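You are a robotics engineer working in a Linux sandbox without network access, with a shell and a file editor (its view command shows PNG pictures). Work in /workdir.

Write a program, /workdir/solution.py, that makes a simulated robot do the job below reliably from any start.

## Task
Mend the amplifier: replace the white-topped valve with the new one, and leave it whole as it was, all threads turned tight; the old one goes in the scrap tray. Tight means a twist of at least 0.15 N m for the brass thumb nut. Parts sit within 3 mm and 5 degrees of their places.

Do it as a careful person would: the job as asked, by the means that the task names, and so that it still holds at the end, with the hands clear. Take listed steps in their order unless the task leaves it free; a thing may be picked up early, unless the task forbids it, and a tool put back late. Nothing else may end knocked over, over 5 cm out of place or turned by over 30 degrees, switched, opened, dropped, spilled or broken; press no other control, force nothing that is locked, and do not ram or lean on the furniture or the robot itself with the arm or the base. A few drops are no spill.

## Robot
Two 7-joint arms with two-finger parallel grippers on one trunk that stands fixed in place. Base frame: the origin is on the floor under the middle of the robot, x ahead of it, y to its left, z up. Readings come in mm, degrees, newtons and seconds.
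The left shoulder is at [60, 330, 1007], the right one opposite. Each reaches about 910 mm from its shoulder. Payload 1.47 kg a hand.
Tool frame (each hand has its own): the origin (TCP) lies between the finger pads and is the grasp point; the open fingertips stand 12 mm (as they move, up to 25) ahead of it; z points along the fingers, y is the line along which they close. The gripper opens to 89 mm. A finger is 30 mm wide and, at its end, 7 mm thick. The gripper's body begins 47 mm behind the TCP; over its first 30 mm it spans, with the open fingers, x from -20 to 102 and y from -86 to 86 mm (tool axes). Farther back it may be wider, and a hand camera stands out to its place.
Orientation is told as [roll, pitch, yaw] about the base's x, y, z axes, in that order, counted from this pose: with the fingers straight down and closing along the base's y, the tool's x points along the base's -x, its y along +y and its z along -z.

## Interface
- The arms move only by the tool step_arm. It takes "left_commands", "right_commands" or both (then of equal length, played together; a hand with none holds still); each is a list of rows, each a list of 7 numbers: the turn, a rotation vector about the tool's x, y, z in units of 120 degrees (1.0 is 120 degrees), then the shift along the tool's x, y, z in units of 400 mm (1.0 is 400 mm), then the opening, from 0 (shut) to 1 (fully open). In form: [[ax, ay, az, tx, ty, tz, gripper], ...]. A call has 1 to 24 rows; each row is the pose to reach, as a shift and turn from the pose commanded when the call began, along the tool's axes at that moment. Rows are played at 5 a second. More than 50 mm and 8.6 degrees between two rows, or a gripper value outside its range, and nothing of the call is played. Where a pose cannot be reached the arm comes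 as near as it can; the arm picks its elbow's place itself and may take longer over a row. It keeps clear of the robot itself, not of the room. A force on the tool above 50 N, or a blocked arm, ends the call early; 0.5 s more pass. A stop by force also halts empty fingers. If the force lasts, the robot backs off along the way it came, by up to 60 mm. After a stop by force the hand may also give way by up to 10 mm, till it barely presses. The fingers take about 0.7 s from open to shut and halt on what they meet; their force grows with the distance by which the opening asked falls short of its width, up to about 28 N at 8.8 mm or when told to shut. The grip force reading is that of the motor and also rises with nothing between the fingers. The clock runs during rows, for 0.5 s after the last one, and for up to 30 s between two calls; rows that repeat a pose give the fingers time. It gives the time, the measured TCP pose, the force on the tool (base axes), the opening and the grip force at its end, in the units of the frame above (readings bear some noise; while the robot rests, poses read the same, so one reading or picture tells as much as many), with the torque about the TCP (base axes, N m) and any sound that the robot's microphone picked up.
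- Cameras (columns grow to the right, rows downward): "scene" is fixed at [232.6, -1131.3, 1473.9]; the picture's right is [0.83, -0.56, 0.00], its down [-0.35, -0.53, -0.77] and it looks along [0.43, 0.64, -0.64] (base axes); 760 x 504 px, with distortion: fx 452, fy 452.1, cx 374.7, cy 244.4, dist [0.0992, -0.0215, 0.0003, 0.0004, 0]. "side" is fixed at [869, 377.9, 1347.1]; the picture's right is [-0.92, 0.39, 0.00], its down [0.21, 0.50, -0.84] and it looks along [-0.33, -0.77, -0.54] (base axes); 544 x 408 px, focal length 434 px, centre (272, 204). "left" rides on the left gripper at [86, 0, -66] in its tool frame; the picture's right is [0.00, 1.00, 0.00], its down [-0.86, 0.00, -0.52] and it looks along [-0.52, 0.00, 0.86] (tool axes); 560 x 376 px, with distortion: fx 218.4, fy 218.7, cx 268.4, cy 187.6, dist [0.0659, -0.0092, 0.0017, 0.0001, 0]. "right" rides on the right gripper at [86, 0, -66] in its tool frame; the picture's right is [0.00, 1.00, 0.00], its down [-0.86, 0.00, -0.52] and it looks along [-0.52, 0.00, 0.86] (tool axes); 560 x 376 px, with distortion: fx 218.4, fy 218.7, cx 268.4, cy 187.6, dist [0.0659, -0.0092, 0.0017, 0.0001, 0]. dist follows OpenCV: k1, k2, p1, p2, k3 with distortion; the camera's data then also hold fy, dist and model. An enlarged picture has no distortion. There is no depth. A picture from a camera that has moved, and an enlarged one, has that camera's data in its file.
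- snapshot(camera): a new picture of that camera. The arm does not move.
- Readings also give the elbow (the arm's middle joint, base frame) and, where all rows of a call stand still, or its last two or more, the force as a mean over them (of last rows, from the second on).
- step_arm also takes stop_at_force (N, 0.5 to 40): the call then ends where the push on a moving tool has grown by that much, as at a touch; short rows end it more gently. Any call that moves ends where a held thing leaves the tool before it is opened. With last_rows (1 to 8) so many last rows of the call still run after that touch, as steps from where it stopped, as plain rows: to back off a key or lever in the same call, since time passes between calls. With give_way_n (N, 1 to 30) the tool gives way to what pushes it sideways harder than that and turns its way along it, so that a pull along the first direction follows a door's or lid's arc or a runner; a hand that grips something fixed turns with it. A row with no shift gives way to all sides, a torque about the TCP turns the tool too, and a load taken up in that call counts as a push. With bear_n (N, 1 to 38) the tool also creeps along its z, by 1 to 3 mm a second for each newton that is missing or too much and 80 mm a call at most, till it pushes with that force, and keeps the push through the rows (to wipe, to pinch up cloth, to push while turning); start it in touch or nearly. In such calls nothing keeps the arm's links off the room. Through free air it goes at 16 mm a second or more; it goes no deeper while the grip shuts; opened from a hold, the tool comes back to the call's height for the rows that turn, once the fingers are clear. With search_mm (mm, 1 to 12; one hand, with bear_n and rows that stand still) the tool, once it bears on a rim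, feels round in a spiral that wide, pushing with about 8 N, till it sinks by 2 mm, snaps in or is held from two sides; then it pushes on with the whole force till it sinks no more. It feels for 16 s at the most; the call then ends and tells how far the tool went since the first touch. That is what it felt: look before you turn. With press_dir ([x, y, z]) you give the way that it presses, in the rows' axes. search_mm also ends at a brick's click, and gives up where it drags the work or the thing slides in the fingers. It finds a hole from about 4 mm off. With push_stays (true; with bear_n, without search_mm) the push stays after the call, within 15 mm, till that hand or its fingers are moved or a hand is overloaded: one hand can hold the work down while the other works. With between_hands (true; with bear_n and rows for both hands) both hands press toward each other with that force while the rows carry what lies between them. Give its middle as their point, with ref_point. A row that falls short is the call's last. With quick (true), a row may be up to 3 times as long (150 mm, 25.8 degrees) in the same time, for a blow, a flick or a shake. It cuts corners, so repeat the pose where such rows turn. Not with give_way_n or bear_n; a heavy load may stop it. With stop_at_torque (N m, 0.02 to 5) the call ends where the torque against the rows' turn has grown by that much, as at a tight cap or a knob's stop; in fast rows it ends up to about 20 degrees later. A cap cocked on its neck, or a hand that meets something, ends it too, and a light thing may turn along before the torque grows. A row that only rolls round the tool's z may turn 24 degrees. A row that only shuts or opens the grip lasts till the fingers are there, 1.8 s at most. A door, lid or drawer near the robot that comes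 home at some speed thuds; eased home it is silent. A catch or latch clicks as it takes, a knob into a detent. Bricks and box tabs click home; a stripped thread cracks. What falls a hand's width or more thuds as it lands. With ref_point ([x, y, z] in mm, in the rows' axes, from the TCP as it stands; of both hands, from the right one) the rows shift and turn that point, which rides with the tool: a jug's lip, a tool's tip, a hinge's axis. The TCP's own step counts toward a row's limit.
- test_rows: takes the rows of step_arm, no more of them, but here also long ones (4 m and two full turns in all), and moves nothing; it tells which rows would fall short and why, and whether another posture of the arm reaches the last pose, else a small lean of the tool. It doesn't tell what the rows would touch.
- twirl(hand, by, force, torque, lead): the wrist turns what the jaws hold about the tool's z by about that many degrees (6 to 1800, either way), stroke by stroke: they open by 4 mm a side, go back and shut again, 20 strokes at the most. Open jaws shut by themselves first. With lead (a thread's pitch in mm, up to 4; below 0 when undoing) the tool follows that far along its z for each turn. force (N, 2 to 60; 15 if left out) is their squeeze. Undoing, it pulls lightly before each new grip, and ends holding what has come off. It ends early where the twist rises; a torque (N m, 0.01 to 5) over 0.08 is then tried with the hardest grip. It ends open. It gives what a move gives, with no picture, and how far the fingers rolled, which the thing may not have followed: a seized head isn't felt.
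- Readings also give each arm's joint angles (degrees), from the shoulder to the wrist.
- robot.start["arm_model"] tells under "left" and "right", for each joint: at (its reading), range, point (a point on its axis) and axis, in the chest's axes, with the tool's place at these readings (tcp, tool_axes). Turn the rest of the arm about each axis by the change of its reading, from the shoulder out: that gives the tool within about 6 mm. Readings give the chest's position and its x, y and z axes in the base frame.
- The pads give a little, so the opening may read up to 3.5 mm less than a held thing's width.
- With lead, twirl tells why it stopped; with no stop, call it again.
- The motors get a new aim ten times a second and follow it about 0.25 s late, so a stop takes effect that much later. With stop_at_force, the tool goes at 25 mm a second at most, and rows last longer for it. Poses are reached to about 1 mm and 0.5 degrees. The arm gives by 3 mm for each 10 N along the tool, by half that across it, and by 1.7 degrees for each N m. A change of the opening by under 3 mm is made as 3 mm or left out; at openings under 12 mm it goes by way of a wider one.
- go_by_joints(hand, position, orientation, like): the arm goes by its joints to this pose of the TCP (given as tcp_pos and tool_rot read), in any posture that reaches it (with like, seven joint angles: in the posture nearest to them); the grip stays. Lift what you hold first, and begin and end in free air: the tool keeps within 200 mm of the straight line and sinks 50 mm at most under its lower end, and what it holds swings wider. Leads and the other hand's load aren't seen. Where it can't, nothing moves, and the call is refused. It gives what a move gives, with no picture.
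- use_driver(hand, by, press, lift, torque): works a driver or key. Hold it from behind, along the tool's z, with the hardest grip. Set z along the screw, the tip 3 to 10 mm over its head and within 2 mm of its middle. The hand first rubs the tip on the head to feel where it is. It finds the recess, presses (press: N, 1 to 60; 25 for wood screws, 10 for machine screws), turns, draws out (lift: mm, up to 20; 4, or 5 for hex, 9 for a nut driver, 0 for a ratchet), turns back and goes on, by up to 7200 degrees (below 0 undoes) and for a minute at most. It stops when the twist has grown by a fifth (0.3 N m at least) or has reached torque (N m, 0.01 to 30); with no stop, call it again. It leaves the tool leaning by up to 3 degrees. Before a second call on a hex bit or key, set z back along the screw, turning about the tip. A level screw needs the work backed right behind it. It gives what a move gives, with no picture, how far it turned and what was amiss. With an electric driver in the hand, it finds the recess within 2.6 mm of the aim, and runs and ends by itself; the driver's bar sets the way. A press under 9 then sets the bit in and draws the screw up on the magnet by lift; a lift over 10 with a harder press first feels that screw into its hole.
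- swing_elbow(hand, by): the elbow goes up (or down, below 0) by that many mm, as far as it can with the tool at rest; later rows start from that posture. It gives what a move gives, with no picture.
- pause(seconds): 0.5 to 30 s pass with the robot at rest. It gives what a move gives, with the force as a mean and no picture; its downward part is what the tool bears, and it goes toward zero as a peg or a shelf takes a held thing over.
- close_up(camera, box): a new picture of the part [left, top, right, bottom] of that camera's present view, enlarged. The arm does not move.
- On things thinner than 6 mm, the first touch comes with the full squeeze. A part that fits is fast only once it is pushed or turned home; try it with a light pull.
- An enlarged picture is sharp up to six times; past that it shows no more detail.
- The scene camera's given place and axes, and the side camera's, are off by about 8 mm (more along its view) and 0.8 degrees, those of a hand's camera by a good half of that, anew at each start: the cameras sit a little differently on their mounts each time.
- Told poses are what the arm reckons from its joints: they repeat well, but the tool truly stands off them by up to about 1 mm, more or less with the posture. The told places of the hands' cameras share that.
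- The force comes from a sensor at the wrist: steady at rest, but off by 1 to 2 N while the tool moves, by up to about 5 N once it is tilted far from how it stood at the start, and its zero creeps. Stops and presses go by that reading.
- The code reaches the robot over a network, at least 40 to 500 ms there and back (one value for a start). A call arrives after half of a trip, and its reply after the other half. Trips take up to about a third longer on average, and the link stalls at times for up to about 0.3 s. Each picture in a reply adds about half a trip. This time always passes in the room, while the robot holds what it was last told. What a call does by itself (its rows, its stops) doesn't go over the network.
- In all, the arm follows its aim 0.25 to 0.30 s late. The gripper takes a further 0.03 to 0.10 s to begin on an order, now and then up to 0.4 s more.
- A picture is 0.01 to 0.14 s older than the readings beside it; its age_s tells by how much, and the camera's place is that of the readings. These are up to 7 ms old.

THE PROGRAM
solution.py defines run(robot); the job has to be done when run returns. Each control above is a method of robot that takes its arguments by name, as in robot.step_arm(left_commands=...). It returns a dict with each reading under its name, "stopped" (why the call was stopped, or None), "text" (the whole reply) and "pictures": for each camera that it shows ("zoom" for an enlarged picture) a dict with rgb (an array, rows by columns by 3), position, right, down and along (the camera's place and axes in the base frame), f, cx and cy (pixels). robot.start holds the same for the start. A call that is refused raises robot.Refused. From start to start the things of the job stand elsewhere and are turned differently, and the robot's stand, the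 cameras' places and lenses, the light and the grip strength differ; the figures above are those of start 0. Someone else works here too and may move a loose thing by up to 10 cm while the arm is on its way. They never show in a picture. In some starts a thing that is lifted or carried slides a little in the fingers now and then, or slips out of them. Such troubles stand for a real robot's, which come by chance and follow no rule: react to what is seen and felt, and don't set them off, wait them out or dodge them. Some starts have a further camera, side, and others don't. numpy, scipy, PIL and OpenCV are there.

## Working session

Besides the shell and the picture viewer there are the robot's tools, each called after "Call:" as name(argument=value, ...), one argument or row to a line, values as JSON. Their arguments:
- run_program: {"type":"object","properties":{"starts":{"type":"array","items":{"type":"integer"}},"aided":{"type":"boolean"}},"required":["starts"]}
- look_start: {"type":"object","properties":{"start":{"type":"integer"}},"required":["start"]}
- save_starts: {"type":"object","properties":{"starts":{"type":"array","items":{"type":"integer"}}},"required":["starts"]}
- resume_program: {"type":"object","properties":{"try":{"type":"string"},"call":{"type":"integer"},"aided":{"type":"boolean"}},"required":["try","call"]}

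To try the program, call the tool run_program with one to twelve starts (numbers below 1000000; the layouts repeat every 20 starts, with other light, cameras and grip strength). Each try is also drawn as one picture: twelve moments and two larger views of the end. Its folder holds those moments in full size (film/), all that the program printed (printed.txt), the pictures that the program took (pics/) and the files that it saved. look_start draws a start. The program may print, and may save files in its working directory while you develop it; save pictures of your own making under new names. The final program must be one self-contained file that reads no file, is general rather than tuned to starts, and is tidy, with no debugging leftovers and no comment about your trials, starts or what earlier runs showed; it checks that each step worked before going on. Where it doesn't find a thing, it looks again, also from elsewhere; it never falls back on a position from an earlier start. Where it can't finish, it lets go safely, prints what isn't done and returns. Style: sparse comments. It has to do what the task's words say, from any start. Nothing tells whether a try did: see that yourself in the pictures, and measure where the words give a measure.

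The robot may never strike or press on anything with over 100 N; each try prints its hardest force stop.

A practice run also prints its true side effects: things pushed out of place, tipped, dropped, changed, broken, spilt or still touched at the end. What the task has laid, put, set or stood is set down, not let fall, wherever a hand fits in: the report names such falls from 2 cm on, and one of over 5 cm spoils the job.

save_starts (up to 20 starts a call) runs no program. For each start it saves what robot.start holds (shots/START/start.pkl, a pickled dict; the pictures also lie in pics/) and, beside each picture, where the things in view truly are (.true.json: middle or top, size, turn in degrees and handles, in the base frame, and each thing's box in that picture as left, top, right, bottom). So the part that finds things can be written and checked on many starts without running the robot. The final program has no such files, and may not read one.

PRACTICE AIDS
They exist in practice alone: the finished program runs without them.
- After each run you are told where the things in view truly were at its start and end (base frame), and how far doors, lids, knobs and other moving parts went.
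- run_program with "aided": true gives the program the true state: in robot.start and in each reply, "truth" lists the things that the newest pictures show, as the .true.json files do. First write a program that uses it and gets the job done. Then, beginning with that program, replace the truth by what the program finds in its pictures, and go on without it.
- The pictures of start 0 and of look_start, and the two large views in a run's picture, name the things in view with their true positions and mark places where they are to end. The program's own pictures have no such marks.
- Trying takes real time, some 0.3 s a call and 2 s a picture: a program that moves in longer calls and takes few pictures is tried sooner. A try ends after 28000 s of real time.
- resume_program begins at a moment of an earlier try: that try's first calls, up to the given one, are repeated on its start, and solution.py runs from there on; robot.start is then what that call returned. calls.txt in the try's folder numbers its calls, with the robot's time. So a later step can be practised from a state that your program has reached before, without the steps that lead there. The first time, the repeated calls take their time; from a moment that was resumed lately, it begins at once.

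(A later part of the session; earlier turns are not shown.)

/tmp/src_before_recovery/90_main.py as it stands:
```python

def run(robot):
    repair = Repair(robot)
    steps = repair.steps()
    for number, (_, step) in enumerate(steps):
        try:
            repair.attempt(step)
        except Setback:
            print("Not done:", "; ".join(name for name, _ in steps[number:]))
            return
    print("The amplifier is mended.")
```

```bash
cd /workdir && cat src/50_hand.py src/60_workshop.py
```

```text
# ---------------------------------------------------------------- moving a hand

HOVER = 45


class Hand:
    def __init__(self, robot, name, obstacles):
        self.robot, self.name, self.obstacles = robot, name, obstacles
        self.chain = Chain(robot.start["arm_model"][name], np.array(robot.start["chest position"]))
        self.camera, self.calibrated, self.offsets = CAMERA, False, []
        self.held = None
        self.read(robot.start)
        self.aim, self.jaws = self.pose, JAWS

    @property
    def load(self):
        return placed(self.held.offset, self.held.balls) if self.held else NOTHING

    @property
    def holds(self):
        return abs(self.opening - self.held.width) < 5

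    def check_hold(self):
        if self.held and not self.holds:
            raise Setback(f"the {self.held.name} slipped out of the fingers")

    def above(self, goal):
        return pos(self.pose @ self.held.offset)[2] - pos(goal)[2]

    def read(self, reply):
        def reading(key):
            return np.array(reply[f"{self.name}_{key}"], float)

        self.pose = shift(reading("tcp_pos"))
        self.pose[:3, :3] = Rotation.from_euler("xyz", reading("tool_rot"), degrees=True).as_matrix() @ DOWN[:3, :3]
        self.force, self.torque = reading("contact_force"), reading("wrist_torque")
        self.opening, self.joints = float(reading("opening")), reading("joint angles")
        self.stopped, self.text = reply.get("stopped") or "", reply.get("text") or ""

    def play(self, poses, jaws=None, **options):
        """Runs through absolute poses; tells whether the rows ran to their end."""
        jaws = np.broadcast_to(self.jaws if jaws is None else jaws, len(poses))
        for first in range(0, len(poses), 24):
            rows, last = [], np.zeros(3)
            for T, width in zip(poses[first:first + 24], jaws[first:]):
                step = inv(self.aim) @ T
                v = rotvec(step)
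                last = min(v, v - 360 * unit(v), key=lambda w: np.linalg.norm(w - last))
                rows.append([float(x) for x in (*last / 120, *pos(step) / 400, width / JAWS)])
            self.read(self.robot.step_arm(**{f"{self.name}_commands": rows}, **options))
            self.jaws = width
            self.aim = self.pose if self.stopped or "bear_n" in options else T
            if self.stopped:
                return False
        return True

    def line(self, goal, step=45, jaws=None, **options):
        count = int(max(gap(self.aim, goal) / step, swing(self.aim, goal) / 8)) + 1
        return self.play(between(self.aim, goal, np.minimum(np.arange(1, count + 2) / count, 1)), jaws, **options)

    def glide(self, goal, step=45, **options):
        """A straight move that begins in free air, and so can make up for a drifted aim."""
        self.true_aim()
        return self.line(goal, step, **options)

    def true_aim(self):
        drift = inv(self.aim) @ self.pose
        move, spin = pos(drift), rotvec(drift)
        self.aim = self.aim @ shift(move * (abs(move) > .7)) @ turn(spin * (abs(spin) > .35))

    def set_jaws(self, width):
        self.play([self.aim] * 2, width)

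    def press(self, force, rows, move=(0, 0, 0), **options):
        """Bears straight down, at rest or along a level move; gives how far the hand sank."""
        before, poses = pos(self.pose)[2], shift(np.outer(np.linspace(0, 1, rows), move)) @ self.aim
        self.play(poses, bear_n=force, press_dir=(-self.aim[2, :3]).tolist(), **options)
        return before - pos(self.pose)[2]

    def snapshot(self):
        reply = self.robot.snapshot(camera=self.name)
        return View(reply["pictures"][self.name], self)

    def lens(self):
        """What the camera would take in from here."""
        lens = View(self.robot.start["pictures"][self.name])
        lens.told, lens.blockers = self.pose @ self.camera, placed(self.pose, self.load)
        lens.hide_fingers(self.pose, self.opening)
        return lens

    def close_up(self, points):
        """An enlarged picture of these points."""
        lens = self.lens()
        uv = np.clip(lens.pixels(points), 0, lens.size)
        half = max(np.ptp(uv[:, 0]) / 2, np.ptp(uv[:, 1]) * .75, 47) * np.array([1, 2 / 3])
        half = np.minimum(half, lens.size / 2)
        middle = np.clip((uv.min(0) + uv.max(0)) / 2, half, lens.size - half)
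        reply = self.robot.close_up(camera=self.name, box=[int(round(x)) for x in (*middle - half, *middle + half)])
        return View(reply["pictures"]["zoom"], self)

    def room(self, T, q, opening, prisms, load=NOTHING):
        """Clearance of hand, arm and load from things, and from the bench."""
        balls = np.concatenate([placed(T, np.vstack([hand_balls(opening), load])), self.chain.place(q)[1]], -2)
        return clearance(balls, prisms), headroom(balls)

    def rate(self, T, opening, prisms, margin=.5, load=NOTHING):
        """What stacked poses cost; infinite where they are out of reach or come too near to something."""
        q, cost = self.chain.solve(T)
        fine = np.isfinite(cost)
        if fine.any():
            room, height = self.room(T[fine], q[fine], opening, prisms, load)
            cost[fine] += np.where(np.minimum(room, height) > margin, 4 * np.exp(-room / 8), np.inf)
        return cost

    def access(self, T, opening, prisms):
        """The same for poses that must also be reached from behind and from above."""
        cost = self.rate(T, opening, prisms)
        for hover in (back(T, HOVER), up(HOVER) @ T):
            fine = np.isfinite(cost)
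            if fine.any():
                cost[fine] += self.rate(hover[fine], opening, prisms, 4) / 4
        return cost

    def vantages(self, point, distance, tilt, bearing, prisms):
        """Poses that show a point from about this distance, tilt and bearing, the best first."""
        bearings, tilts, rolls, extra = grid(bearing + circle(20), np.arange(0, 71, 10), circle(20), [0, 25, 70])
        rays = shift(point) @ about(Z, bearings) @ about(Y, tilts) @ about(Z, rolls)
        T = rays @ up(distance + extra) @ DOWN @ inv(CAMERA @ about(X, 18 if self.held else 0))
        sight = placed(rays, np.array([[0, 0, z, 4] for z in range(15, 150, 15)]))
        screens = [prism for prism in prisms if beside(*point[:2], prism) > 8]
        cost = (slant(T @ DOWN) / 30 + slant(inv(about(Z, bearing) @ about(Y, tilt)) @ rays) / 12 + extra / 20
                + 4 * (clearance(sight, screens) < 0))
        likely = np.argsort(cost)[:3000]
        cost = cost[likely] + self.rate(T[likely], self.opening, prisms, 26, self.load)
        return T[likely][np.argsort(cost)[:min(np.isfinite(cost).sum(), 8)]]

    def face(self, point, distance, tilt=0, bearing=0):
        poses = self.vantages(point, distance, tilt, bearing, self.obstacles(self))
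        return any(self.travel(T, insist=False) for T in poses)

    def overlook(self, hover, points):
        """Goes to a pose beside the hover from which neither fingers nor load hide the points."""
        offsets = lattice([-70, -35, 0, 35, 70], [-70, -35, 0, 35, 70], [0, 15, 45])
        T = shift(offsets) @ hover
        seen = self.lens().sees(apply(self.pose @ inv(T), points)).mean(-1)
        cost = self.rate(T, self.opening, self.obstacles(self), 12, self.load) / 4 - 8 * np.minimum(seen, .85)
        cost += np.linalg.norm(offsets, axis=1) / 50
        self.travel(T[cost.argmin()] if cost.min() < np.inf else hover)

    def park(self):
        self.travel(self.hub(-28, 290))

    def line_is_free(self, A, B, prisms, margin):
        """Whether a straight move keeps the margin; near its ends it may be as tight as they are."""
        T = between(A, B, np.linspace(0, 1, int(max(gap(A, B) / 16, swing(A, B) / 8, 9))))
        q, cost = self.chain.solve(T)
        if not np.isfinite(cost[1:]).all() or abs(np.diff(q[1:], axis=0)).max() > 25:
            return False
        room = np.minimum(*self.room(T, q, self.opening, prisms, self.load))
        tight = [room[end] - .5 + .1 * np.linalg.norm(pos(T - T[end])[:, :2], axis=1) for end in (0, -1)]
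        return (room >= np.minimum(np.minimum(*tight), margin)).all()

    def stages(self, T, prisms):
        """Poses in free air that a straight move joins to T, with their joint angles and costs."""
        found = []
        for height in (0, 35, 70, 110, 160, 220):
            offsets = np.vstack([[0, 0, height], ring(70, height, np.arange(0, 360, 45)),
                                 unit((self.chain.shoulder - pos(T)) * [1, 1, 0]) * 150 + height * Z])
            S = shift(offsets) @ T
            q, cost = self.chain.solve(S)
            room = np.minimum(*self.room(S, q, self.opening, prisms, self.load))
            cost = np.where(room > 28, cost * 5 + np.hypot(*offsets[:, :2].T) + height, np.inf)
            free = (i for i in np.argsort(cost) if cost[i] < np.inf and self.line_is_free(T, S[i], prisms, 6))
            found += [(S[i], q[i], cost[i]) for i in itertools.islice(free, 3)]
        return found

    def hub(self, inward, radius):
        shoulder = self.chain.shoulder
        return shift(shoulder) @ about(Z, -np.sign(shoulder[1]) * inward) @ flat(radius, 0, 150, 180) @ DOWN

    def hubs(self):
        """Roomy poses in front of the robot, as stages."""
        T = self.hub(*grid([-15, 10, 35, 60], [290, 420]))
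        return [hub for hub in zip(T, *self.chain.solve(T)) if hub[2] < np.inf]

    def travel(self, goal, insist=True):
        """Goes to a pose in free air, clear of all that is known; tells whether there was a way."""
        if gap(self.pose, goal) < 1.5 and swing(self.pose, goal) < 1:
            return True
        prisms = self.obstacles(self)
        if not (self.arch(goal, prisms) or self.detour(goal, prisms)):
            if insist:
                raise Setback(f"there is no free way for the {self.name} hand")
            return False
        if not self.stopped and (gap(self.pose, goal) > 1.5 or swing(self.pose, goal) > 1):
            self.glide(goal)
        self.check_hold()
        if self.stopped or gap(self.pose, goal) > 4:
            raise Setback(f"the {self.name} hand did not get where it was sent")
        return True

    def arch(self, goal, prisms):
        """Goes straight, or else up, across and down, if the goal is near enough for that."""
        start = self.pose
        farthest, widest = (480, 170) if self.held else (260, 60)
        if gap(start, goal) > farthest or swing(start, goal) > widest or abs(self.joints[2]) > 20:
            return False
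        tops = max(pos(start)[2], pos(goal)[2]) + np.array([0, 20, 45, 80])
        for way in [[]] + [[up(top - pos(T)[2]) @ T for T in (start, goal)] for top in tops]:
            legs = [(A, B) for A, B in zip([start] + way, way + [goal]) if gap(A, B) + swing(A, B) > 1]
            if all(self.line_is_free(A, B, prisms, 12) for A, B in legs):
                for _, B in legs:
                    if not self.glide(B):
                        break
                return True
        return False

    def link(self, starts, ends, prisms):
        """The cheapest pair of stages between which the joints can move freely."""
        for start, end in sorted(itertools.product(starts, ends), key=lambda pair: pair[0][2] + pair[1][2]):
            path = np.linspace(start[1], end[1], 25)
            room, height = self.room(self.chain.place(path)[0], path, self.opening, prisms, self.load)
            if room.min() > 25 and height.min() > max(min(height[0], height[-1], 80) - 10, 25):
                return start, end
        return None

    def detour(self, goal, prisms):
        """Goes by the joints from a free pose near here to one near the goal, checked from the true posture."""
        ends = self.stages(goal, prisms)
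        for _ in range(6):
            q, cost = self.chain.solve(self.pose[None])
            drift = self.joints - q[0] if cost[0] < np.inf else 0
            starts = [(T, self.joints if gap(T, self.pose) < 1 else q + drift, cost)
                      for T, q, cost in self.stages(self.pose, prisms)] or [(self.pose, self.joints, 0)]
            direct = self.link(starts, ends, prisms)
            pair = direct or self.link(starts, [hub for hub in self.hubs() if self.link([hub], ends, prisms)], prisms)
            if not pair:
                return False
            if gap(pair[0][0], self.pose) > 1:
                self.glide(pair[0][0])
            else:
                self.by_joints(*pair[1][:2])
                if direct:
                    return True
            if self.stopped:
                return True
        return False

    def by_joints(self, goal, q, splits=3):
        """The robot picks a way of its own for a move that sags or bulges much, so such moves go in parts."""
        path = pos(self.chain.place(np.linspace(self.joints, q, 21))[0])
        bulge = np.linalg.norm(path - np.linspace(path[0], path[-1], 21), axis=1).max()
        if not splits or bulge < 160 and path[[0, -1], 2].min() - path[:, 2].min() < 30:
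            angles = Rotation.from_matrix((goal @ DOWN)[:3, :3]).as_euler("xyz", degrees=True)
            try:
                self.read(self.robot.go_by_joints(hand=self.name, position=pos(goal).tolist(),
                                                  orientation=angles.tolist(), like=q.tolist()))
                self.aim = self.pose if self.stopped else goal
                return
            except self.robot.Refused:
                if not splits:
                    raise
        halfway = (self.joints + q) / 2
        self.by_joints(self.chain.place(halfway)[0], halfway, splits - 1)
        if not self.stopped:
            self.by_joints(goal, q, splits - 1)


# ---------------------------------------------------------------- finding, taking and setting down

Route = collections.namedtuple("Route", "cost hand place grip goal")
NO_ROUTE = Route(np.inf, None, None, None, None)
AWKWARD = 14
PLAN = np.meshgrid(np.arange(-200, 1200, 10.), np.arange(-1200, 1200, 10.), indexing="ij")
LOOKOUTS = (300, 20, 180, 220), (330, 30, 70, 280), (350, 30, -70, 400), (420, 10, 0, 900)


class Workshop:
    def __init__(self, robot):
        self.robot, self.working, self.blocked, self.reserved = robot, None, [], []
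        self.hands = [Hand(robot, name, self.obstacles) for name in ("left", "right")]
        self.amp, self.leaflet = Amplifier("amplifier"), Leaflet("leaflet")
        self.tray, self.holder, self.bar = Tray("scrap tray"), Holder("valve holder"), Bar("bar")
        self.nuts = [Nut("first nut"), Nut("second nut")]
        self.old, self.kept, self.new = Valve("old valve"), Valve("sound valve"), Valve("new valve")
        self.socket = Socket("socket")
        self.things = [self.amp, self.leaflet, self.tray, self.holder, self.socket, self.bar, *self.nuts,
                       self.old, self.kept, self.new]
        owners = {hand.name: hand for hand in self.hands}
        self.views = [View(picture, owners.get(camera)) for camera, picture in robot.start["pictures"].items()]
< truncated lines 291-410 >
...support = best(locate(view, thing.outline, pose, spread) for pose, spread in guesses)
            if support > thing.least_support:
                thing.put(pose, parent)
                thing.sure, thing.propped = True, parent is None
                return True
        return False

    def lookouts(self, point):
        """Views of the bench round a point, from ever farther off, each with the radius that it is good for."""
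        for distance, tilt, side, radius in LOOKOUTS:
            hand = self.switch(self.observer(point))
            if hand.face(point, distance, tilt, side + azimuth(point - hand.chain.shoulder)):
                self.views.append(hand.snapshot())
                yield self.views[-1], radius
        for camera in self.fixed:
            yield View(self.robot.snapshot(camera=camera)["pictures"][camera]), 900

    def search(self, thing):
        if not thing.patches:
            return False
        before, last = copy.copy(thing), flat(*pos(thing.pose)[:2], BENCH)
        views, avoid, props, refuted = [], [], [], []
        for other in self.standing(thing):
            if other.sure and other.parent is not thing:
                (avoid if thing.shuns(other) else props).extend(other.prisms())
        for view, radius in self.lookouts(pos(last)):
            views.append(view if thing is self.amp else self.masked(view, thing))
            for group, barred in ((views[-1:], []), (views, refuted)):
                spot, score = seek(group, thing.patches, thing.turns, around(pos(last), radius), 3 if radius < 300 else 5,
                                   avoid + barred, props if isinstance(thing, Nut) else ())
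                if score > .3:
                    thing.lose(spot)
                    thing.propped = thing is self.new and gap(spot, self.holder.pose) < 95
                    if self.calibrate(self.observer(pos(spot))) if thing is self.amp else self.recognise(thing, 14):
                        return True
                    vars(thing).update(vars(before))
                    refuted.append((*pos(spot)[:2], 0, 0, 0, 30, 2000))
        return False

    def bench_map(self):
        """How far each place of the floor plan lies inside the bench's edge, and from all that is not bare bench."""
        bare = (overhead(self.views, "bench", *PLAN, BENCH) > .45).astype(np.uint8)
        broad = cv2.morphologyEx(bare, cv2.MORPH_OPEN, np.ones((4, 4)))
        covered = np.uint8(beside(*PLAN, self.amp.prisms()[0]) < 60)
        labels = cv2.connectedComponents(broad | covered)[1]
        outline = cv2.convexHull(cv2.findNonZero(broad * (labels == labels[covered > 0][0])))
        top = cv2.fillConvexPoly(np.zeros_like(bare), outline, 1)
        return [10 * cv2.distanceTransform(mask, cv2.DIST_L2, 5) for mask in (top, bare)]

    def footing(self, thing, poses):
        """What it costs to leave a thing in these poses: it wants bare bench, far from the edge and from others."""
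        balls = placed(poses, thing.balls) * [1, 1, 0, 1]
        cells = (balls[..., 1::-1] - [PLAN[1].min(), PLAN[0].min()]) / 10
        edge, blank = ((sample(distances, cells) - balls[..., 3]).min(-1) for distances in self.bench_map())
        room = clearance(balls, self.obstacles(but=thing) + self.blocked + self.reserved * isinstance(thing, Nut))
        cost = gap(poses, thing.pose) / 100 + np.where((edge > 25) & (blank > 12) & (room > 22), 0, np.inf)
        for distance, wanted in ((edge, 120), (room, 70), (clearance(balls, self.holder.prisms()), 90)):
            cost += 9 * (1 - np.minimum(distance / wanted, 1)) ** 2
        return cost

    def spots(self, thing, count=14):
        """The best free places on the bench for each hand, and what each costs."""
        x, y = (values[::2, ::2] for values in PLAN)
        reaches = np.array([np.hypot(x - hand.chain.shoulder[0], y - hand.chain.shoulder[1]) for hand in self.hands])
        near = (reaches.min(0) < 780) & (self.bench_map()[1][::2, ::2] > 25)
        T = flat(x[near][:, None], y[near][:, None], BENCH, thing.headings)
        cost, chosen = self.footing(thing, T @ thing.resting), np.zeros(len(T), bool)
        for reach in reaches[:, near]:
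            rank = cost.min(1) + np.maximum(reach - 700, 0) / 12
            for _ in range(count):
                i = rank.argmin()
                chosen[i], rank[gap(T[:, 0], T[i, 0]) < 35] = True, np.inf
        fine = chosen[:, None] & np.isfinite(cost)
        if not fine.any():
            if not thing.in_hand:
                list(self.lookouts(pos(thing.pose) * [1, 1, 0] + BENCH * Z))
            raise Setback(f"there is no room on the bench for the {thing.name}")
        return T[fine], cost[fine]

    def storage(self, thing):
        """The best route to a free place on the bench."""
        return self.route(thing, *thing.layings(*self.spots(thing)))

    def reserve(self, thing):
        """Keeps nuts off the place where a thing would best be stored."""
        stored, goal = copy.copy(thing), self.storage(thing).goal
        stored.put(thing.pose if goal is None else goal)
        self.reserved = stored.prisms()

    def routes(self, thing, places, goals, costs=0, grips=None, hands=None):
        """For each of the places, the cheapest way to take a thing there and bring it to one of the goals."""
        prisms, found = self.obstacles(but=thing), [NO_ROUTE] * len(places)
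        poses, extra = grips or thing.grips(places[0])
        moves = swing(places[:, None], goals) / 120 + costs
        for hand in hands or self.hands:
            take = hand.access(places[:, None] @ poses, thing.gape, prisms) + extra
            take += (hand is not self.working) + 2 * (not hand.calibrated)
            usable = np.flatnonzero(np.isfinite(take).any(0))
            if len(usable):
                give = hand.access(goals[:, None] @ poses[usable], thing.gape, prisms)
                for i, place in enumerate(places):
                    total = take[i, usable] + give + moves[i, :, None]
                    g, k = np.unravel_index(total.argmin(), total.shape)
                    if total[g, k] < found[i].cost:
                        found[i] = Route(total[g, k], hand, place, poses[usable[k]], goals[g])
        return found

    def route(self, thing, goals, costs=0, grips=None, hands=None):
        places, hand = thing.places(), thing.parent
        if not thing.in_hand:
            return min(self.routes(thing, places, goals, costs, grips, hands), key=lambda route: route.cost)
        poses = inv(places) @ hand.pose
        total = hand.access(goals @ poses[:, None], thing.gape, self.obstacles()) + swing(places[:, None], goals) / 120 + costs
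        i, g = np.unravel_index(total.argmin(), total.shape)
        return Route(total[i, g], hand, places[i], poses[i], goals[g]) if total[i, g] < np.inf else NO_ROUTE

    def take(self, thing, route):
        """Looks from just behind the grip, then takes hold."""
        hand = route.hand
        self.use(hand)
        thing.put(route.place, thing.parent)
        hand.travel(back(thing.pose @ route.grip, HOVER))
        hand.set_jaws(thing.gape)
        if not self.inspect(hand, thing):
            raise Setback(f"the {thing.name} is no longer in its place")
        if thing.parent is self.amp and thing.home is not None:
            thing.home[:2, 3] = thing.offset[:2, 3]
        T = thing.pose @ route.grip
        if hand.rate(T[None], thing.gape, self.obstacles(but=thing))[0] == np.inf:
            raise Setback(f"the {thing.name} needs another grip")
        if not (hand.glide(back(T, HOVER - 5)) and hand.glide(T, stop_at_force=6)):
            thing.sure = False
            raise Setback(f"the fingers met something beside the {thing.name}")
        hand.set_jaws(0)
        if abs(hand.opening - thing.width) > 3.5:
            thing.sure = False
            hand.set_jaws(thing.gape)
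            raise Setback(f"the fingers missed the {thing.name}")

    def lift(self, hand, thing, height=HOVER):
        start, parent = hand.aim, thing.parent
        thing.perch = parent and (parent, thing.offset)
        thing.put(thing.pose, hand)
        hand.held, thing.offset[1, 3] = thing, 0
        if not hand.line(up(height) @ start, step=15, stop_at_force=22) and hand.holds:
            hand.line(start, step=5, stop_at_force=6)
            self.let_go(hand, thing.pose, parent)
            thing.sure = False
            raise Setback(f"the {thing.name} is stuck")
        hand.check_hold()

    def pick(self, thing, route):
        if thing.in_hand:
            thing.put(route.place, route.hand)
        else:
            self.take(thing, route)
            self.lift(route.hand, thing)
        return route.hand, route.goal

    def fetch(self, thing, goals, costs=0, grips=None, hands=None):
        """Gets a thing into a grip that suits one of the goals, if need be by way of another place."""
        for _ in range(4):
            self.need(thing)
            route = self.route(thing, goals, costs, grips, hands)
            if route.cost - np.min(costs) > AWKWARD and self.relay(thing, route, goals, costs, grips, hands):
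                continue
            if route.hand:
                return self.pick(thing, route)
            if self.storage(thing).hand or not self.drag(thing):
                break
        raise Setback(f"no hand can bring the {thing.name} where it belongs")

    def relay(self, thing, direct, *task):
        """Sets a thing down where it can be taken better, or on the way to such a place."""
        spots, costs = self.spots(thing, 9)
        for _ in range(2):
            onward = np.array([route.cost for route in self.routes(thing, spots @ thing.resting, *task)])
            fine = onward < direct.cost - 4
            if not fine.any():
                break
            task = thing.layings(spots[fine], costs[fine] + onward[fine])
            route = self.route(thing, *task)
            if route.hand:
                self.lay(*self.pick(thing, route))
                return True
        return False

    def drag(self, thing):
        """Draws a thing that no grip fits toward open bench, under the shut fingertips; tells whether it could."""
        balls, prisms = placed(thing.pose, thing.balls), self.obstacles(but=thing)
        if thing.parent or headroom(balls) > 3:
            return False
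        moves = ring(np.array([[30], [55], [80]]), 0, circle(20)).reshape(-1, 3)
        swept = placed(shift(np.multiply.outer([.1, .3, .6], moves)) @ thing.pose, thing.balls)
        costs = self.footing(thing, shift(moves) @ thing.pose)
        costs[clearance(swept, prisms).min(0) < min(clearance(balls, prisms), 5) - .5] = np.inf
        tops = apply(thing.pose, thing.crest) + thing.girth * Z
        spin, lean = grid(circle(20), [8, 22, 36, 50])
        T = shift(tops)[:, None] @ about(Z, spin) @ grip(lean, 0, 0, 0, 14)
        options = []
        for hand, i in itertools.product(self.hands, np.argsort(costs)[:8]):
            cost = hand.access(T, 0, prisms) + hand.access(shift(moves[i]) @ T, 0, prisms) + lean / 15
            cost += costs[i] + abs(thing.crest[:, 1:]).sum(1, keepdims=True) / 20
            options.append(((hand, T.reshape(-1, 4, 4)[cost.argmin()], moves[i]), -cost.min()))
        (hand, T, move), merit = best(options)
        if merit == -np.inf:
            return False
        self.use(hand)
        hand.travel(up(HOVER) @ T)
        hand.set_jaws(0)
        thing.sure = False
        if hand.glide(up(12) @ T, step=10, stop_at_force=6) and not hand.line(up(-6) @ T, step=4, stop_at_force=3):
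            hand.press(4, 16, move)
            thing.put(shift(move) @ thing.pose)
        hand.glide(up(HOVER) @ hand.pose, step=10)
        self.recognise(thing, 14)
        return True

    def store(self, thing):
        """Sees to it that a thing rests on the bench, the right way up."""
        for _ in range(6):
            self.need(thing)
            if thing.stored:
                return
            route = self.storage(thing)
            if route.hand:
                self.lay(*self.pick(thing, route))
            elif not self.drag(thing):
                break
        raise Setback(f"the {thing.name} could not be laid on the bench")

    def carry(self, hand, goal, height=HOVER):
        hand.travel(up(height) @ goal @ inv(hand.held.offset))

    def aim_at(self, hand, target, goal):
        """Carries over a goal, corrected by a fresh look at the thing it belongs to."""
        place = inv(target.pose) @ goal
        hand.held.perch = target, inv(target.pose) @ hand.held.settled(goal) if target is self.tray else place
        hand.overlook(up(HOVER) @ goal @ inv(hand.held.offset), target.extent(0))
        if not (self.inspect(hand, target) or self.recognise(target)):
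            self.find(target)
            raise Moved(f"the {target.name} was not in its place")
        self.carry(hand, target.pose @ place)
        return target.pose @ place

    def let_go(self, hand, pose, parent=None, thing=None):
        thing, hand.held = thing or hand.held, None
        thing.put(pose, parent)
        thing.perch, thing.propped = parent and (parent, thing.offset), False
        hand.set_jaws(thing.gape)
        hand.glide(back(hand.pose, HOVER), step=15)

    def lay(self, hand, goal, parent=None):
        """Lowers what the hand holds until it touches, and lets go."""
        thing = hand.held
        self.carry(hand, goal)
        T = goal @ inv(thing.offset)
        free = hand.glide(up(16) @ T, step=5, stop_at_force=8) and hand.line(up(-16) @ T, step=4, stop_at_force=3)
        if hand.holds and 9 < hand.above(goal) < 25:
            hand.press(6, 6)
        if free or not hand.holds or hand.above(goal) > 14:
            self.blocked += thing.prisms()
            raise Setback(f"the {thing.name} did not come down on its place")
        self.let_go(hand, thing.settled(goal), parent)
        self.inspect(hand, thing, 20)

    def touch(self, hand, goal, entry):
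        """Lowers what the hand holds until it meets something, at most entry above the goal."""
        T, slide = goal @ inv(hand.held.offset), hand.held.slide
        if hand.glide(up(entry + slide + 6) @ T, step=10, stop_at_force=8) and hand.play([hand.aim]):
            hand.glide(up(-7) @ T, step=4, stop_at_force=4)
        if not hand.stopped or not hand.holds or hand.above(goal) > entry + slide + 4:
            raise Setback(f"the {hand.held.name} did not meet its place")

    def seat(self, hand, goal, entry, search):
        """Lowers what the hand holds into its place, feeling round if it lands on a rim."""
        self.touch(hand, goal, entry)
        if hand.above(goal) > entry / 2:
            hand.press(6, 2, search_mm=search)
            if not hand.holds or hand.above(goal) > entry / 2 + hand.held.slide * ("it sank" in hand.stopped):
                raise Setback(f"the {hand.held.name} did not go into its place")
```

```bash
cd /workdir && cat src/70_repair.py src/90_main.py; cat dev/mock.py dev/mock2.py
```

```text
# ---------------------------------------------------------------- the repair

PITCH, THREAD = 1.0, 6.3
TIGHT, FIRM = .22, .28
Step = collections.namedtuple("Step", "name action vital", defaults=[True])


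class Wrench:
    """A hand that works a nut on its stud, within a range of angles."""

    def __init__(self, hand, nut, stud, grip, low, high):
        self.hand, self.nut, self.stud, self.grip, self.low, self.high = hand, nut, stud, grip, low, high
        self.angle = None

    def place(self, angle, rise=0.):
        return self.stud() @ up(self.nut.height + rise) @ about(Z, angle)

    def twist(self, end, lead=0., jaws=None, **options):
        """Turns to an angle, following a thread of this lead; tells whether it got there."""
        hand, start = self.hand, self.angle
        angles = np.linspace(start, end, int(abs(end - start) / (23 if slant(self.grip @ DOWN) < .01 else 8)) + 2)
        heights = np.clip(self.nut.height + lead * (angles - start) / 360, 0, THREAD)
        ran = hand.play(self.place(angles, heights - self.nut.height) @ self.grip, jaws, **options)
        if not ran:
            middle = (start + end) / 2
            end = middle + yaw_of(inv(self.place(middle)) @ hand.pose @ inv(self.grip))
        self.angle, self.nut.height = end, np.clip(self.nut.height + lead * (end - start) / 360, 0, THREAD)
        self.nut.put(self.place(0), self.nut.parent)
        return ran

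    def regrip(self, angle):
        hand = self.hand
        self.twist(self.angle, jaws=self.nut.gape)
        self.twist(angle)
        if gap(hand.pose, hand.aim) > 1.5:
            hand.glide(hand.aim)
        hand.set_jaws(0)
        if hand.stopped or abs(hand.opening - self.nut.width) > 3.5:
            self.nut.sure = False
            raise Setback(f"the fingers missed the {self.nut.name}")

    def undo(self):
        """Turns until a light pull lifts the nut."""
        hand = self.hand
        for _ in range(int(3600 / (self.high - self.low)) + 1):
            self.twist(self.high, PITCH)
            if self.nut.height > THREAD - 1:
                before = pos(hand.pose)[2]
                hand.line(up(8) @ hand.aim, step=2, stop_at_force=4)
                if pos(hand.pose)[2] > before + 1.2:
                    return
            self.regrip(self.low)
        raise Setback(f"the {self.nut.name} does not come off")

    def do_up(self):
        for _ in range(int(3600 / (self.high - self.low)) + 1):
            if not self.twist(self.low, PITCH, stop_at_torque=.2) and self.tighten() > TIGHT:
                self.nut.height = 0
                return
            self.regrip(self.high)
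        raise Setback(f"the {self.nut.name} does not get tight")

    def tighten(self):
        """Turns on in small steps; gives the greatest torque felt."""
        most = self.hand.torque[2]
        for _ in range(12):
            if most > FIRM or self.angle - 3 < self.low:
                break
            self.twist(self.angle - 3)
            most = max(most, self.hand.torque[2])
        return most


class Repair(Workshop):
    upset = False

    def survey(self):
        if self.amp.offset is None:
            avoid = []
            for thing in (self.amp, self.leaflet, self.tray, self.holder):
                thing.put(seek(self.views, thing.patches, thing.turns, avoid=avoid)[0])
                avoid += thing.prisms()
            self.leaflet.sure = True
            self.bar.mount(self.amp, flat(40, 0, 150))
            for nut, y in zip(self.nuts, (82, -82)):
                nut.mount(self.amp, flat(40, y, 150))
            self.calibrate(self.observer(pos(self.bar.pose)))
        self.need(self.amp)
        sockets = sorted((flat(40, y, 100) for y in (-36, 36)), key=self.whiteness)
        for valve, socket in zip((self.kept, self.old), sockets):
            valve.mount(self.amp, socket)
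        self.socket.mount(self.amp, sockets[1])

    def gather(self):
        self.need(self.holder)
        if self.new.offset is None:
            self.new.put(self.holder.pose @ self.new.resting)
        self.need(self.new, self.tray)
        if self.new.parent is not self.holder:
            self.into_holder()
        self.reserve(self.bar)

    def whiteness(self, socket):
        top = apply(self.amp.pose @ socket, ring(3, 48, circle(45)))
        return np.mean([np.log(np.median(sample(view.smooth(.8), view.pixels(top))) + 9) for view in self.views[-4:]])

    def wrench(self, nut):
        """The hand, grip and range of turns with which a nut on its stud is best worked."""
        def stud():
            return self.amp.pose @ nut.home

        prisms, options, spins = self.obstacles(but=nut), [], np.arange(0, 720, 4.)
        for hand in self.hands:
            for pose, extra in zip(*nut.grips_from_above()):
                cost = hand.access(stud() @ about(Z, spins) @ pose, nut.gape, prisms)
                for fine, run in itertools.groupby(range(len(spins)), lambda i: cost[i] < np.inf):
                    run = list(run)[:80]
                    if fine and len(run) > 8:
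                        total = 200 / len(run) + extra + np.mean(cost[run]) + 2 * (not hand.calibrated)
                        options.append((Wrench(hand, nut, stud, pose, spins[run[1]], spins[run[-2]]), -total))
        if not options:
            raise Setback(f"no hand can turn the {nut.name}")
        return best(options)[0]

    def grasp(self, wrench, angle):
        wrench.angle = angle
        self.take(wrench.nut, Route(0, wrench.hand, wrench.place(angle), wrench.grip, None))

    def unscrew(self, nut):
        self.need(nut)
        if nut.parent is self.amp:
            wrench = self.wrench(nut)
            self.grasp(wrench, wrench.low)
            wrench.undo()
            nut.put(wrench.hand.pose @ inv(wrench.grip), self.amp)
            self.lift(wrench.hand, nut, 14)
            nut.height, nut.perch = THREAD, (self.amp, nut.home @ up(THREAD))
        self.store(nut)

    def take_off_bar(self):
        for nut in self.nuts:
            if nut.parent is self.amp:
                self.unscrew(nut)
        self.store(self.bar)

    def scrap(self):
        self.need(self.tray, self.old)
        if self.old.parent is not self.tray:
            beds, costs = self.tray.beds()
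            hand, goal = self.fetch(self.old, *self.old.layings(self.tray.pose @ beds, costs))
            self.lay(hand, self.aim_at(hand, self.tray, goal), self.tray)

    def into_holder(self, goals=None, costs=0):
        goals = self.holder.pose @ flat(0, 0, 59.75, circle(10)) if goals is None else goals
        hand, goal = self.fetch(self.new, goals, costs)
        self.new.keyed = False
        goal = self.aim_at(hand, self.holder, goal)
        self.seat(hand, goal, 13, 6)
        self.let_go(hand, goal, self.holder)

    def read_stripe(self, bearings):
        """Looks at the upright new valve from these sides, and again from where its stripe is, to key it."""
        valve = self.new
        hand = self.use(self.observer(pos(valve.pose)))

        def look(bearing):
            if not hand.face(apply(valve.pose, [[0, 0, -5]])[0], 165, 40, bearing):
                return None
            view = hand.close_up(valve.extent(12))
            if not self.confirm(valve, view):
                raise Setback("the new valve does not stand where it was put")
            angle = valve.stripe(view)
            if angle is None:
                return None
            valve.put(valve.pose @ about(Z, angle), valve.parent)
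            return azimuth(apply(inv(valve.pose), [pos(view.pose)])[0])

        for bearing in bearings:
            obliquity = look(bearing)
            if obliquity is not None:
                if abs(obliquity) > 30:
                    look(yaw_of(valve.pose))
                valve.keyed = True
                return True
        return False

    def key_in_holder(self):
        """Finds the stripe of the new valve; if no view shows it, the valve is turned for the next look."""
        valve = self.new
        outward = azimuth(pos(valve.pose) - self.working.chain.shoulder)
        if not self.read_stripe(outward + np.array([-110, 0, 110, 180, -55, 55])):
            valve.keyed = True
            try:
                self.into_holder(valve.pose @ about(Z, np.arange(90, 271, 15)))
            finally:
                valve.keyed = False
            raise Setback("the stripe on the new valve was not seen")

    def insert(self):
        """Stands the new valve in its holder to find its key, and brings it to the socket from there."""
        valve, goals = self.new, self.socket.pose[None]
        if not valve.keyed:
            self.need(self.holder)
            if valve.parent is not self.holder:
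                self.into_holder()
            self.key_in_holder()
        if valve.parent is self.holder:
            turns = self.holder.pose @ flat(0, 0, 59.75, circle(15))
            onward = np.array([route.cost for route in self.routes(valve, turns, goals)])
            if self.route(valve, goals).cost > onward.min() + 2.5:
                self.into_holder(turns, 3 * onward)
                self.key_in_holder()
        hand, goal = self.fetch(valve, goals)
        goal = self.aim_at(hand, self.socket, goal)
        self.press_home(hand, goal)
        self.let_go(hand, goal, self.socket)
        valve.snapped = True

    def plug_in(self):
        valve = self.new
        self.need(self.socket, valve)
        if not valve.snapped:
            self.insert()
        self.read_stripe(yaw_of(self.socket.pose) + np.array([0, -35, 35]))
        if swing(valve.pose, self.socket.pose) > valve.tolerance:
            valve.snapped, valve.tolerance = False, 5
            raise Setback("the new valve sits askew")

    def press_home(self, hand, goal):
        """Tries round the goal until the pins give under a light push, then pushes until they snap in."""
        inward = unit((hand.chain.shoulder - pos(goal)) * [1, 1, 0])  # a pushing arm bends outward
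        for nudge in np.vstack([[0, 0, 0], ring(2.2, 0, circle(60))]):
            self.touch(hand, shift(nudge) @ goal, 13)
            entered = hand.press(10, 5, inward) > 1.5 or hand.above(goal) < 7.5
            if entered:
                hand.press(30, 10, 2 * inward, give_way_n=2)
            snapped = "snap" in hand.text
            hand.press(1, 5)
            if snapped:
                return
            if entered:
                break
        raise Setback("the new valve did not snap into its socket")

    def refit_bar(self):
        bar = self.bar
        self.need(self.amp, bar)
        if bar.parent is not self.amp:
            self.store(bar)
            hand, goal = self.fetch(bar, (self.amp.pose @ bar.home)[None])
            goal = self.aim_at(hand, self.amp, goal)
            self.seat(hand, goal, 14, 4)
            self.let_go(hand, goal, self.amp)
            if not self.inspect(hand, bar, 3):
                raise Setback("the bar does not lie on its posts")

    def screw_on(self, nut):
        self.need(self.amp, nut)
        if nut.parent is not self.amp:
            self.store(nut)
        wrench = self.wrench(nut)
        hand = wrench.hand
        if nut.parent is self.amp:
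            self.grasp(wrench, wrench.high)
        else:
            nut.height, wrench.angle = 6, wrench.high
            goal = wrench.place(wrench.high)
            self.fetch(nut, goal[None], 0, (wrench.grip[None], np.zeros(1)), [hand])
            goal = self.aim_at(hand, self.amp, goal)
            self.seat(hand, goal, 5, 3)
            slid, hand.held = hand.above(goal) > 2, None
            nut.put(goal, self.amp)
            if slid:
                wrench.regrip(wrench.high)
            nut.height -= 1
        wrench.do_up()
        self.let_go(hand, wrench.place(0), self.amp, nut)

    def recover(self):
        """After a setback: notes what has been lost, draws the hand back and puts down what it holds."""
        hand = self.working
        if hand is None:
            return
        hand.aim, thing = hand.pose, hand.held
        if thing and not hand.holds:
            x, y, _ = pos(thing.pose)
            thing.lose(flat(x, y, ground(x, y, self.obstacles()), yaw_of(thing.pose)))
            hand.held = None
        if not hand.held:
            hand.set_jaws(min(max(hand.opening + 12, 34), JAWS))
        goal = up(30) @ hand.pose if hand.held else back(hand.pose, 30)
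        if np.isfinite(hand.chain.solve(goal[None])[1][0]):
            hand.glide(goal, step=15, stop_at_force=25)
        hand.check_hold()
        self.need(self.amp)
        if hand.held:
            self.put_down(thing)

    def put_down(self, thing):
        if thing is self.new:
            keyed, thing.keyed = thing.keyed, False
            if keyed or self.storage(thing).hand is None:
                return self.into_holder()
        self.store(thing)

    def attempt(self, action, tries=7):
        """Tells whether an action got done, recovering after each setback."""
        for _ in range(tries):
            try:
                if self.upset:
                    self.recover()
                self.upset = False
                action()
                return True
            except (Setback, self.robot.Refused) as setback:
                self.upset = self.upset or not isinstance(setback, Moved)
                print(f"Setback: {setback}")
        self.upset = True
        return False

    def steps(self):
        """A nut that has fallen out of reach may wait until the bar and the old valve are out of the way."""
        def for_nuts(name, action, vital, nuts=self.nuts):
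            return [Step(name.format(nut.name), functools.partial(action, nut), vital) for nut in nuts]

        return [Step("find the amplifier", self.survey),
                Step("stand the new valve in its holder", self.gather),
                *for_nuts("take off the {}", self.unscrew, False),
                Step("take off the bar", self.take_off_bar),
                Step("put the old valve in the scrap tray", self.scrap),
                *for_nuts("have the {} at hand", self.store, False),
                Step("plug in the new valve", self.plug_in),
                Step("put the bar back", self.refit_bar),
                *for_nuts("tighten the {}", self.screw_on, True, self.nuts[::-1]),
                Step("see the old valve in the scrap tray", self.scrap)]

    def clear_off(self):
        if self.working:
            self.working.park()


def run(robot):
    repair = Repair(robot)
    left = repair.steps()
    while left and (repair.attempt(left[0].action) or not left[0].vital):
        left.pop(0)
    undone = [step.name for step in left] + ["move the hands clear"] * (not repair.attempt(repair.clear_off))
    print(f"Not done: {'; '.join(undone)}." if undone else "The amplifier is mended.")
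"""kinematic mock: checks logic and planning, not vision"""
import sys,time,pickle,traceback; sys.path.insert(0,'/workdir/dev')
import numpy as np, lib as L; from lib import *
LAY=pickle.load(open('/workdir/dev/lay2.pkl','rb'))
def stack():
    f=sys._getframe(1); o=[]
    while f: o.append(f.f_code.co_name); f=f.f_back
    return o
class Mock:
    class Refused(Exception): pass
    def __init__(s,n):
        s.start=pickle.load(open(f'/workdir/shots/{n%20}/start.pkl','rb')); s.o={k:v for k,v in s.start.items() if k!='pictures'}; s.n=0; s.turned=0; s.hook=lambda *a:None; s.log=[]
    def put(s,h,T,q=None):
        H=s.H[h]
        if q is None:
            q,c=H.chain.solve(T[None]); q=q[0]
            if c[0]==np.inf: s.log.append('unreach@'+'<'.join(stack()[4:7]))
        s.o[h+'_tcp_pos']=pos(T).tolist(); s.o[h+'_tool_rot']=Rotation.from_matrix((T@DOWN)[:3,:3]).as_euler('xyz',degrees=True).tolist(); s.o[h+'_joint angles']=list(q); s.T[h]=T
    def go_by_joints(s,hand,position,orientation,like):
        T=shift(position); T[:3,:3]=Rotation.from_euler('xyz',orientation,degrees=True).as_matrix()@DOWN[:3,:3]; s.put(hand,T,like); s.n+=1
        return s.reply(hand,None)
    def reply(s,h,stopped):
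        return dict(s.o,stopped=s.hook(s,h,stack()) or stopped,text='heard: snap' if 'press_home' in stack() else '')
    def step_arm(s,**k):
        h='left' if 'left_commands' in k else 'right'; rows=np.array(k[h+'_commands']); st=stack(); s.n+=1; stopped=None
        d=np.diff(np.vstack([np.zeros(7),rows]),axis=0)
        assert len(rows)<=24 and np.linalg.norm(d[:,3:6],axis=1).max()*400<=50 and rows[:,6].max()<=1, st
        for a,b in zip(np.vstack([np.zeros(7),rows]),rows):
            v=rotvec(inv(turn(a[:3]*120))@turn(b[:3]*120)); assert np.linalg.norm(v)<=8.6 or (np.linalg.norm(v[:2])<.7 and abs(v[2])<=24),(v,st)
        r=rows[-1]; T=s.T[h]@shift(r[3:6]*400)@turn(r[:3]*120); s.o[h+'_wrist_torque']=[0,0,.3*('tighten' in st)]
        if 'stop_at_force' in k:
            if 'undo' in st:
                s.turned+=1
                if 'unscrew' not in st or s.turned%3: T,stopped=s.T[h],'force'
            elif 'lay' in st and k['stop_at_force']==3: T,stopped=up(16)@T,'force'
            elif 'drag' in st and k['stop_at_force']==3: T,stopped=up(6)@T,'force'
            elif 'touch' in st and k['stop_at_force']==4: T,stopped=up(7)@T,'force'
            
        if 'stop_at_torque' in k and min(n.height for n in s.w.nuts if gap(n.pose,T)<60)<.3: stopped='torque'; T=s.T[h]@shift(rows[2,3:6]*400)@turn(rows[2,:3]*120)
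        s.put(h,T)
        if r[6]>0: s.o[h+'_opening']=r[6]*JAWS
        elif 'drag' in st: s.o[h+'_opening']=0
        elif s.H[h].jaws>0: s.o[h+'_opening']=min((t for t in s.w.things if hasattr(t,'width') and t.offset is not None),key=lambda t:gap(t.pose@up(10*isinstance(t,Nut)),T@up(15))).width
        return s.reply(h,stopped)
    def picture(s,c):
        p=dict(s.start['pictures'][c]); p['rgb']=p['rgb']*0; s.n+=1
        if c in s.T:
            C=s.T[c]@CAMERA; p.update(position=pos(C),right=C[:3,0],down=C[:3,1],along=C[:3,2])
        return p
    def snapshot(s,camera): return dict(pictures={camera:s.picture(camera)})
    def close_up(s,camera,box): return dict(pictures=dict(zoom=s.picture(camera)))
real_seek,real_over=L.seek,L.overhead
def setup(n):
    R=Mock(n); w=Repair(R); R.w=w; R.H={h.name:h for h in w.hands}; R.T={h.name:h.pose for h in w.hands}; l=LAY[n%20]
    F=lambda p,d=0:flat(p[0],p[1],BENCH,p[2]+d)
    R.true={w.amp:F(l['amp'],-90),w.tray:F(l['tray'],90),w.holder:F(l['holder']),w.new:F(l['new'],-90)@w.new.resting}
    def seek(views,patches,yaws,*a,**k):
        for t,T in R.true.items():
            if t.patches is patches: return flat(*pos(T)[:2],BENCH,azimuth(T[:3,2]) if isinstance(t,Valve) else yaw_of(T)),.9
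        return real_seek(views,patches,yaws,*a,**k)
    L.seek=seek; L.overhead=lambda views,*a,**k:real_over([v for v in views if v.rgb.any()],*a,**k)
    def fit(t,v,reach):
        if t in R.true and t.parent is None:
            return (R.true[t],.9) if gap(R.true[t],t.pose)<reach+8 else (t.pose,.1)
        return t.pose,.9
    Thing.fit=Nut.fit=Valve.fit=fit; Valve.stripe=lambda t,v:0. if t.keyed or abs(wrap(yaw_of(t.pose)-yaw_of(w.amp.pose)))<5 or getattr(t,'seen',0) else setattr(t,'seen',1) or 37.*n%360
    def cal(s,h,*a):
        h.set_jaws(JAWS); p=apply(s.amp.pose,[[0,0,110]])[0]
        assert sum(h.face(p,230,25,azimuth(p-h.chain.shoulder)+d) for d in(-120,-40,40,120))>2
        h.calibrated=s.amp.sure=True; s.amp.put(R.true[s.amp])
    Workshop.calibrate=cal; Repair.whiteness=lambda s,k:k[1,3]
    lift=Workshop.lift
    def lift2(h,t,*a): R.true.pop(t,None); R.log.append('%s%s%.0f'%(t.name[0],h.name[0].upper(),slant(inv(inv(t.pose)@h.pose)@DOWN))); lift(w,h,t,*a)
    w.lift=lift2
    return R,w
def go(n,prep=None):
    R,w=setup(n); t0=time.time()
    if prep: prep(R,w)
    try:
        for name,step,vital in w.steps()+[Step('clear',w.clear_off)]:
            if not w.attempt(step) and vital: raise Setback()
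        res='ok'
    except Setback as e: res='FAILED %s: %s'%(name,e)
    except Exception: res='CRASH '+name+traceback.format_exc()[-700:]
    print(n,res,R.n,'calls %.0fs'%(time.time()-t0),*R.log,flush=True)
if __name__=='__main__':
    for n in sys.argv[1:] or range(20): go(int(n))
"""planning under disturbances: mock2.py MODE seed0 seed1;  MODE in plain, shift, move, drop"""
import sys,io,contextlib; sys.path.insert(0,'/workdir/dev')
from mock import *
BARE=pickle.load(open('/workdir/dev/bare.pkl','rb'))
GX,GY=np.meshgrid(np.arange(-200,1200,10.),np.arange(-1200,1200,10.),indexing='ij')
def ghost(t,T):
    g=copy.copy(t); g.put(T); g.propped=False; return g
def foot(t,T):
    if len(t.balls) and not isinstance(t,Amplifier): return placed(T,t.balls)*[1,1,0,1]
    p=np.vstack([apply(flat(x,y,0,a),lattice(np.linspace(-hx,hx,5),np.linspace(-hy,hy,7),[0])) for x,y,a,hx,hy,r,_ in ghost(t,T).prisms()])
    return np.c_[p,np.full(len(p),3.)]
def play(mode,seed):
    n=seed%20; rng=np.random.default_rng(seed); R,w=setup(n); notes=[]
    inland=10*cv2.distanceTransform(np.uint8(BARE[n]),cv2.DIST_L2,5)
    def truth(t): return R.true[t] if t in R.true else t.pose if t.offset is not None else None
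    def others(t): return [p for o in w.things if o is not t and not o.in_hand and truth(o) is not None and (o in R.true or o.parent is None) for p in ghost(o,truth(o)).prisms()]
    def free(t,T,m):
        b=foot(t,T); return clearance(b,others(t))>m and (sample(inland,(b[:,1::-1]+[1200,200])/10)-b[:,3]).min()>0
    def nudge(t,r,a,m=12):
        T0=truth(t)
        for _ in range(200):
            T=shift(ring(rng.uniform(r/2.5,r),0,rng.uniform(0,360)))@shift(pos(T0))@about(Z,rng.uniform(-a,a))@shift(-pos(T0))@T0
            if free(t,T,m): R.true[t]=T; return True
    nudge(w.amp,4,1.5,0)
    if mode=='shift':
        nudge(w.amp,25,8)
        for t in (w.tray,w.holder,w.new): nudge(t,80,40)
    first=dict(R.true); bare=BARE[n].copy()
    for t,T in first.items(): bare&=np.min([beside(GX,GY,p) for p in ghost(t,T).prisms()],0)>(14 if t is w.amp else 5)
    L.overhead=lambda views,kind,x,*a,**k: bare.astype(np.float32) if kind=='bench' and x.shape==bare.shape else real_over([v for v in views if v.rgb.any()],kind,x,*a,**k)
    def seek(views,patches,yaws,area=None,*a,**k):
        for t,T in R.true.items():
            if t.patches is patches and not (isinstance(t,Nut) and t.sure):
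                x,y,z=pos(T) if not isinstance(t,Nut) else apply(T,[[0,0,6.5]])[0]
                if area and not(area[0]<x<area[1] and area[2]<y<area[3]): break
                return flat(x,y,BENCH,azimuth(T[:3,2]) if isinstance(t,Valve) else yaw_of(T)),.9
        return real_seek(views,patches,yaws,*a,**k) if area is None else (np.eye(4),0)
    L.seek=seek
    def fit(t,v,reach):
        if t in R.true and t.parent is None:
            near=gap(R.true[t],t.pose)<reach+(16 if reach>10 else 3) or isinstance(t,Nut) and reach>10 and np.linalg.norm(pos(R.true[t]-t.pose)[:2])<25
            T=R.true[t]@about(Z,circle(1) if isinstance(t,(Nut,Valve)) and reach<10 else [0])
            return (T[swing(T,t.pose).argmin()],.9) if near else (t.pose,.1)
        return t.pose,.9
    Thing.fit=Nut.fit=Valve.fit=fit; w.perched=lambda *a:False
    take0,carry0=w.take,w.carry; left=[2]
    def take(t,route):
        if mode=='move' and t.parent is None and left[0] and rng.random()<.4 and nudge(t,100,20): left[0]-=1; notes.append('MOVED '+t.name)
        take0(t,route)
    def carry(h,goal,*a):
        t=h.held
        if mode=='drop' and left[0] and rng.random()<.25:
            for _ in range(300):
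                p=pos(t.pose)+rng.random()*(pos(goal)-pos(t.pose))+rng.normal(0,30,3); k=rng.integers(3)
                if isinstance(t,Nut): T=flat(*p[:2],BENCH,rng.uniform(0,360))@[np.eye(4),up(11.5)@about(Y,90),up(13)@DOWN][k]
                else: T=flat(*p[:2],BENCH,rng.uniform(0,360) if isinstance(t,Valve) else yaw_of(t.pose)+rng.normal(0,20))@t.resting
                if free(t,T,2):
                    left[0]-=1; R.true[t]=T; h.opening=R.o[h.name+'_opening']=0.; h.jaws=0
                    notes.append('DROP %s %s tilt %.0f gap %.0f'%(t.name,np.round(pos(T)[:2]),slant(T),clearance(foot(t,T),others(t)))); raise Setback('dropped')
        carry0(h,goal,*a)
    drag0=w.drag
    def drag(t):
        p=t.pose; r=drag0(t); notes.append('DRAG %s %s %.0f'%(t.name,r,gap(p,t.pose)))
        if r: R.true[t]=shift(pos(t.pose-p))@R.true.get(t,p)
        return r
    w.take,w.carry,w.drag=take,carry,drag
    t0=time.time(); out=io.StringIO(); res='ok'
    try:
        with contextlib.redirect_stdout(out):
            for name,step,vital in w.steps()+[Step('clear',w.clear_off)]:
                if not w.attempt(step,5) and vital: res='FAILED '+name; break
    except Exception: res='CRASH '+name+traceback.format_exc()[-700:]
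    sb=collections.Counter(l[9:] for l in out.getvalue().splitlines() if 'dropped' not in l and 'no longer' not in l)
    print(mode,seed,'L%d'%n,res,R.n,'%.0fs'%(time.time()-t0),*R.log,notes or '',dict(sb) or '',flush=True); Workshop.lift=LIFT
    return R,w
LIFT=Workshop.lift
if __name__=='__main__':
    for s in range(int(sys.argv[2]),int(sys.argv[3])): play(sys.argv[1],s)
```

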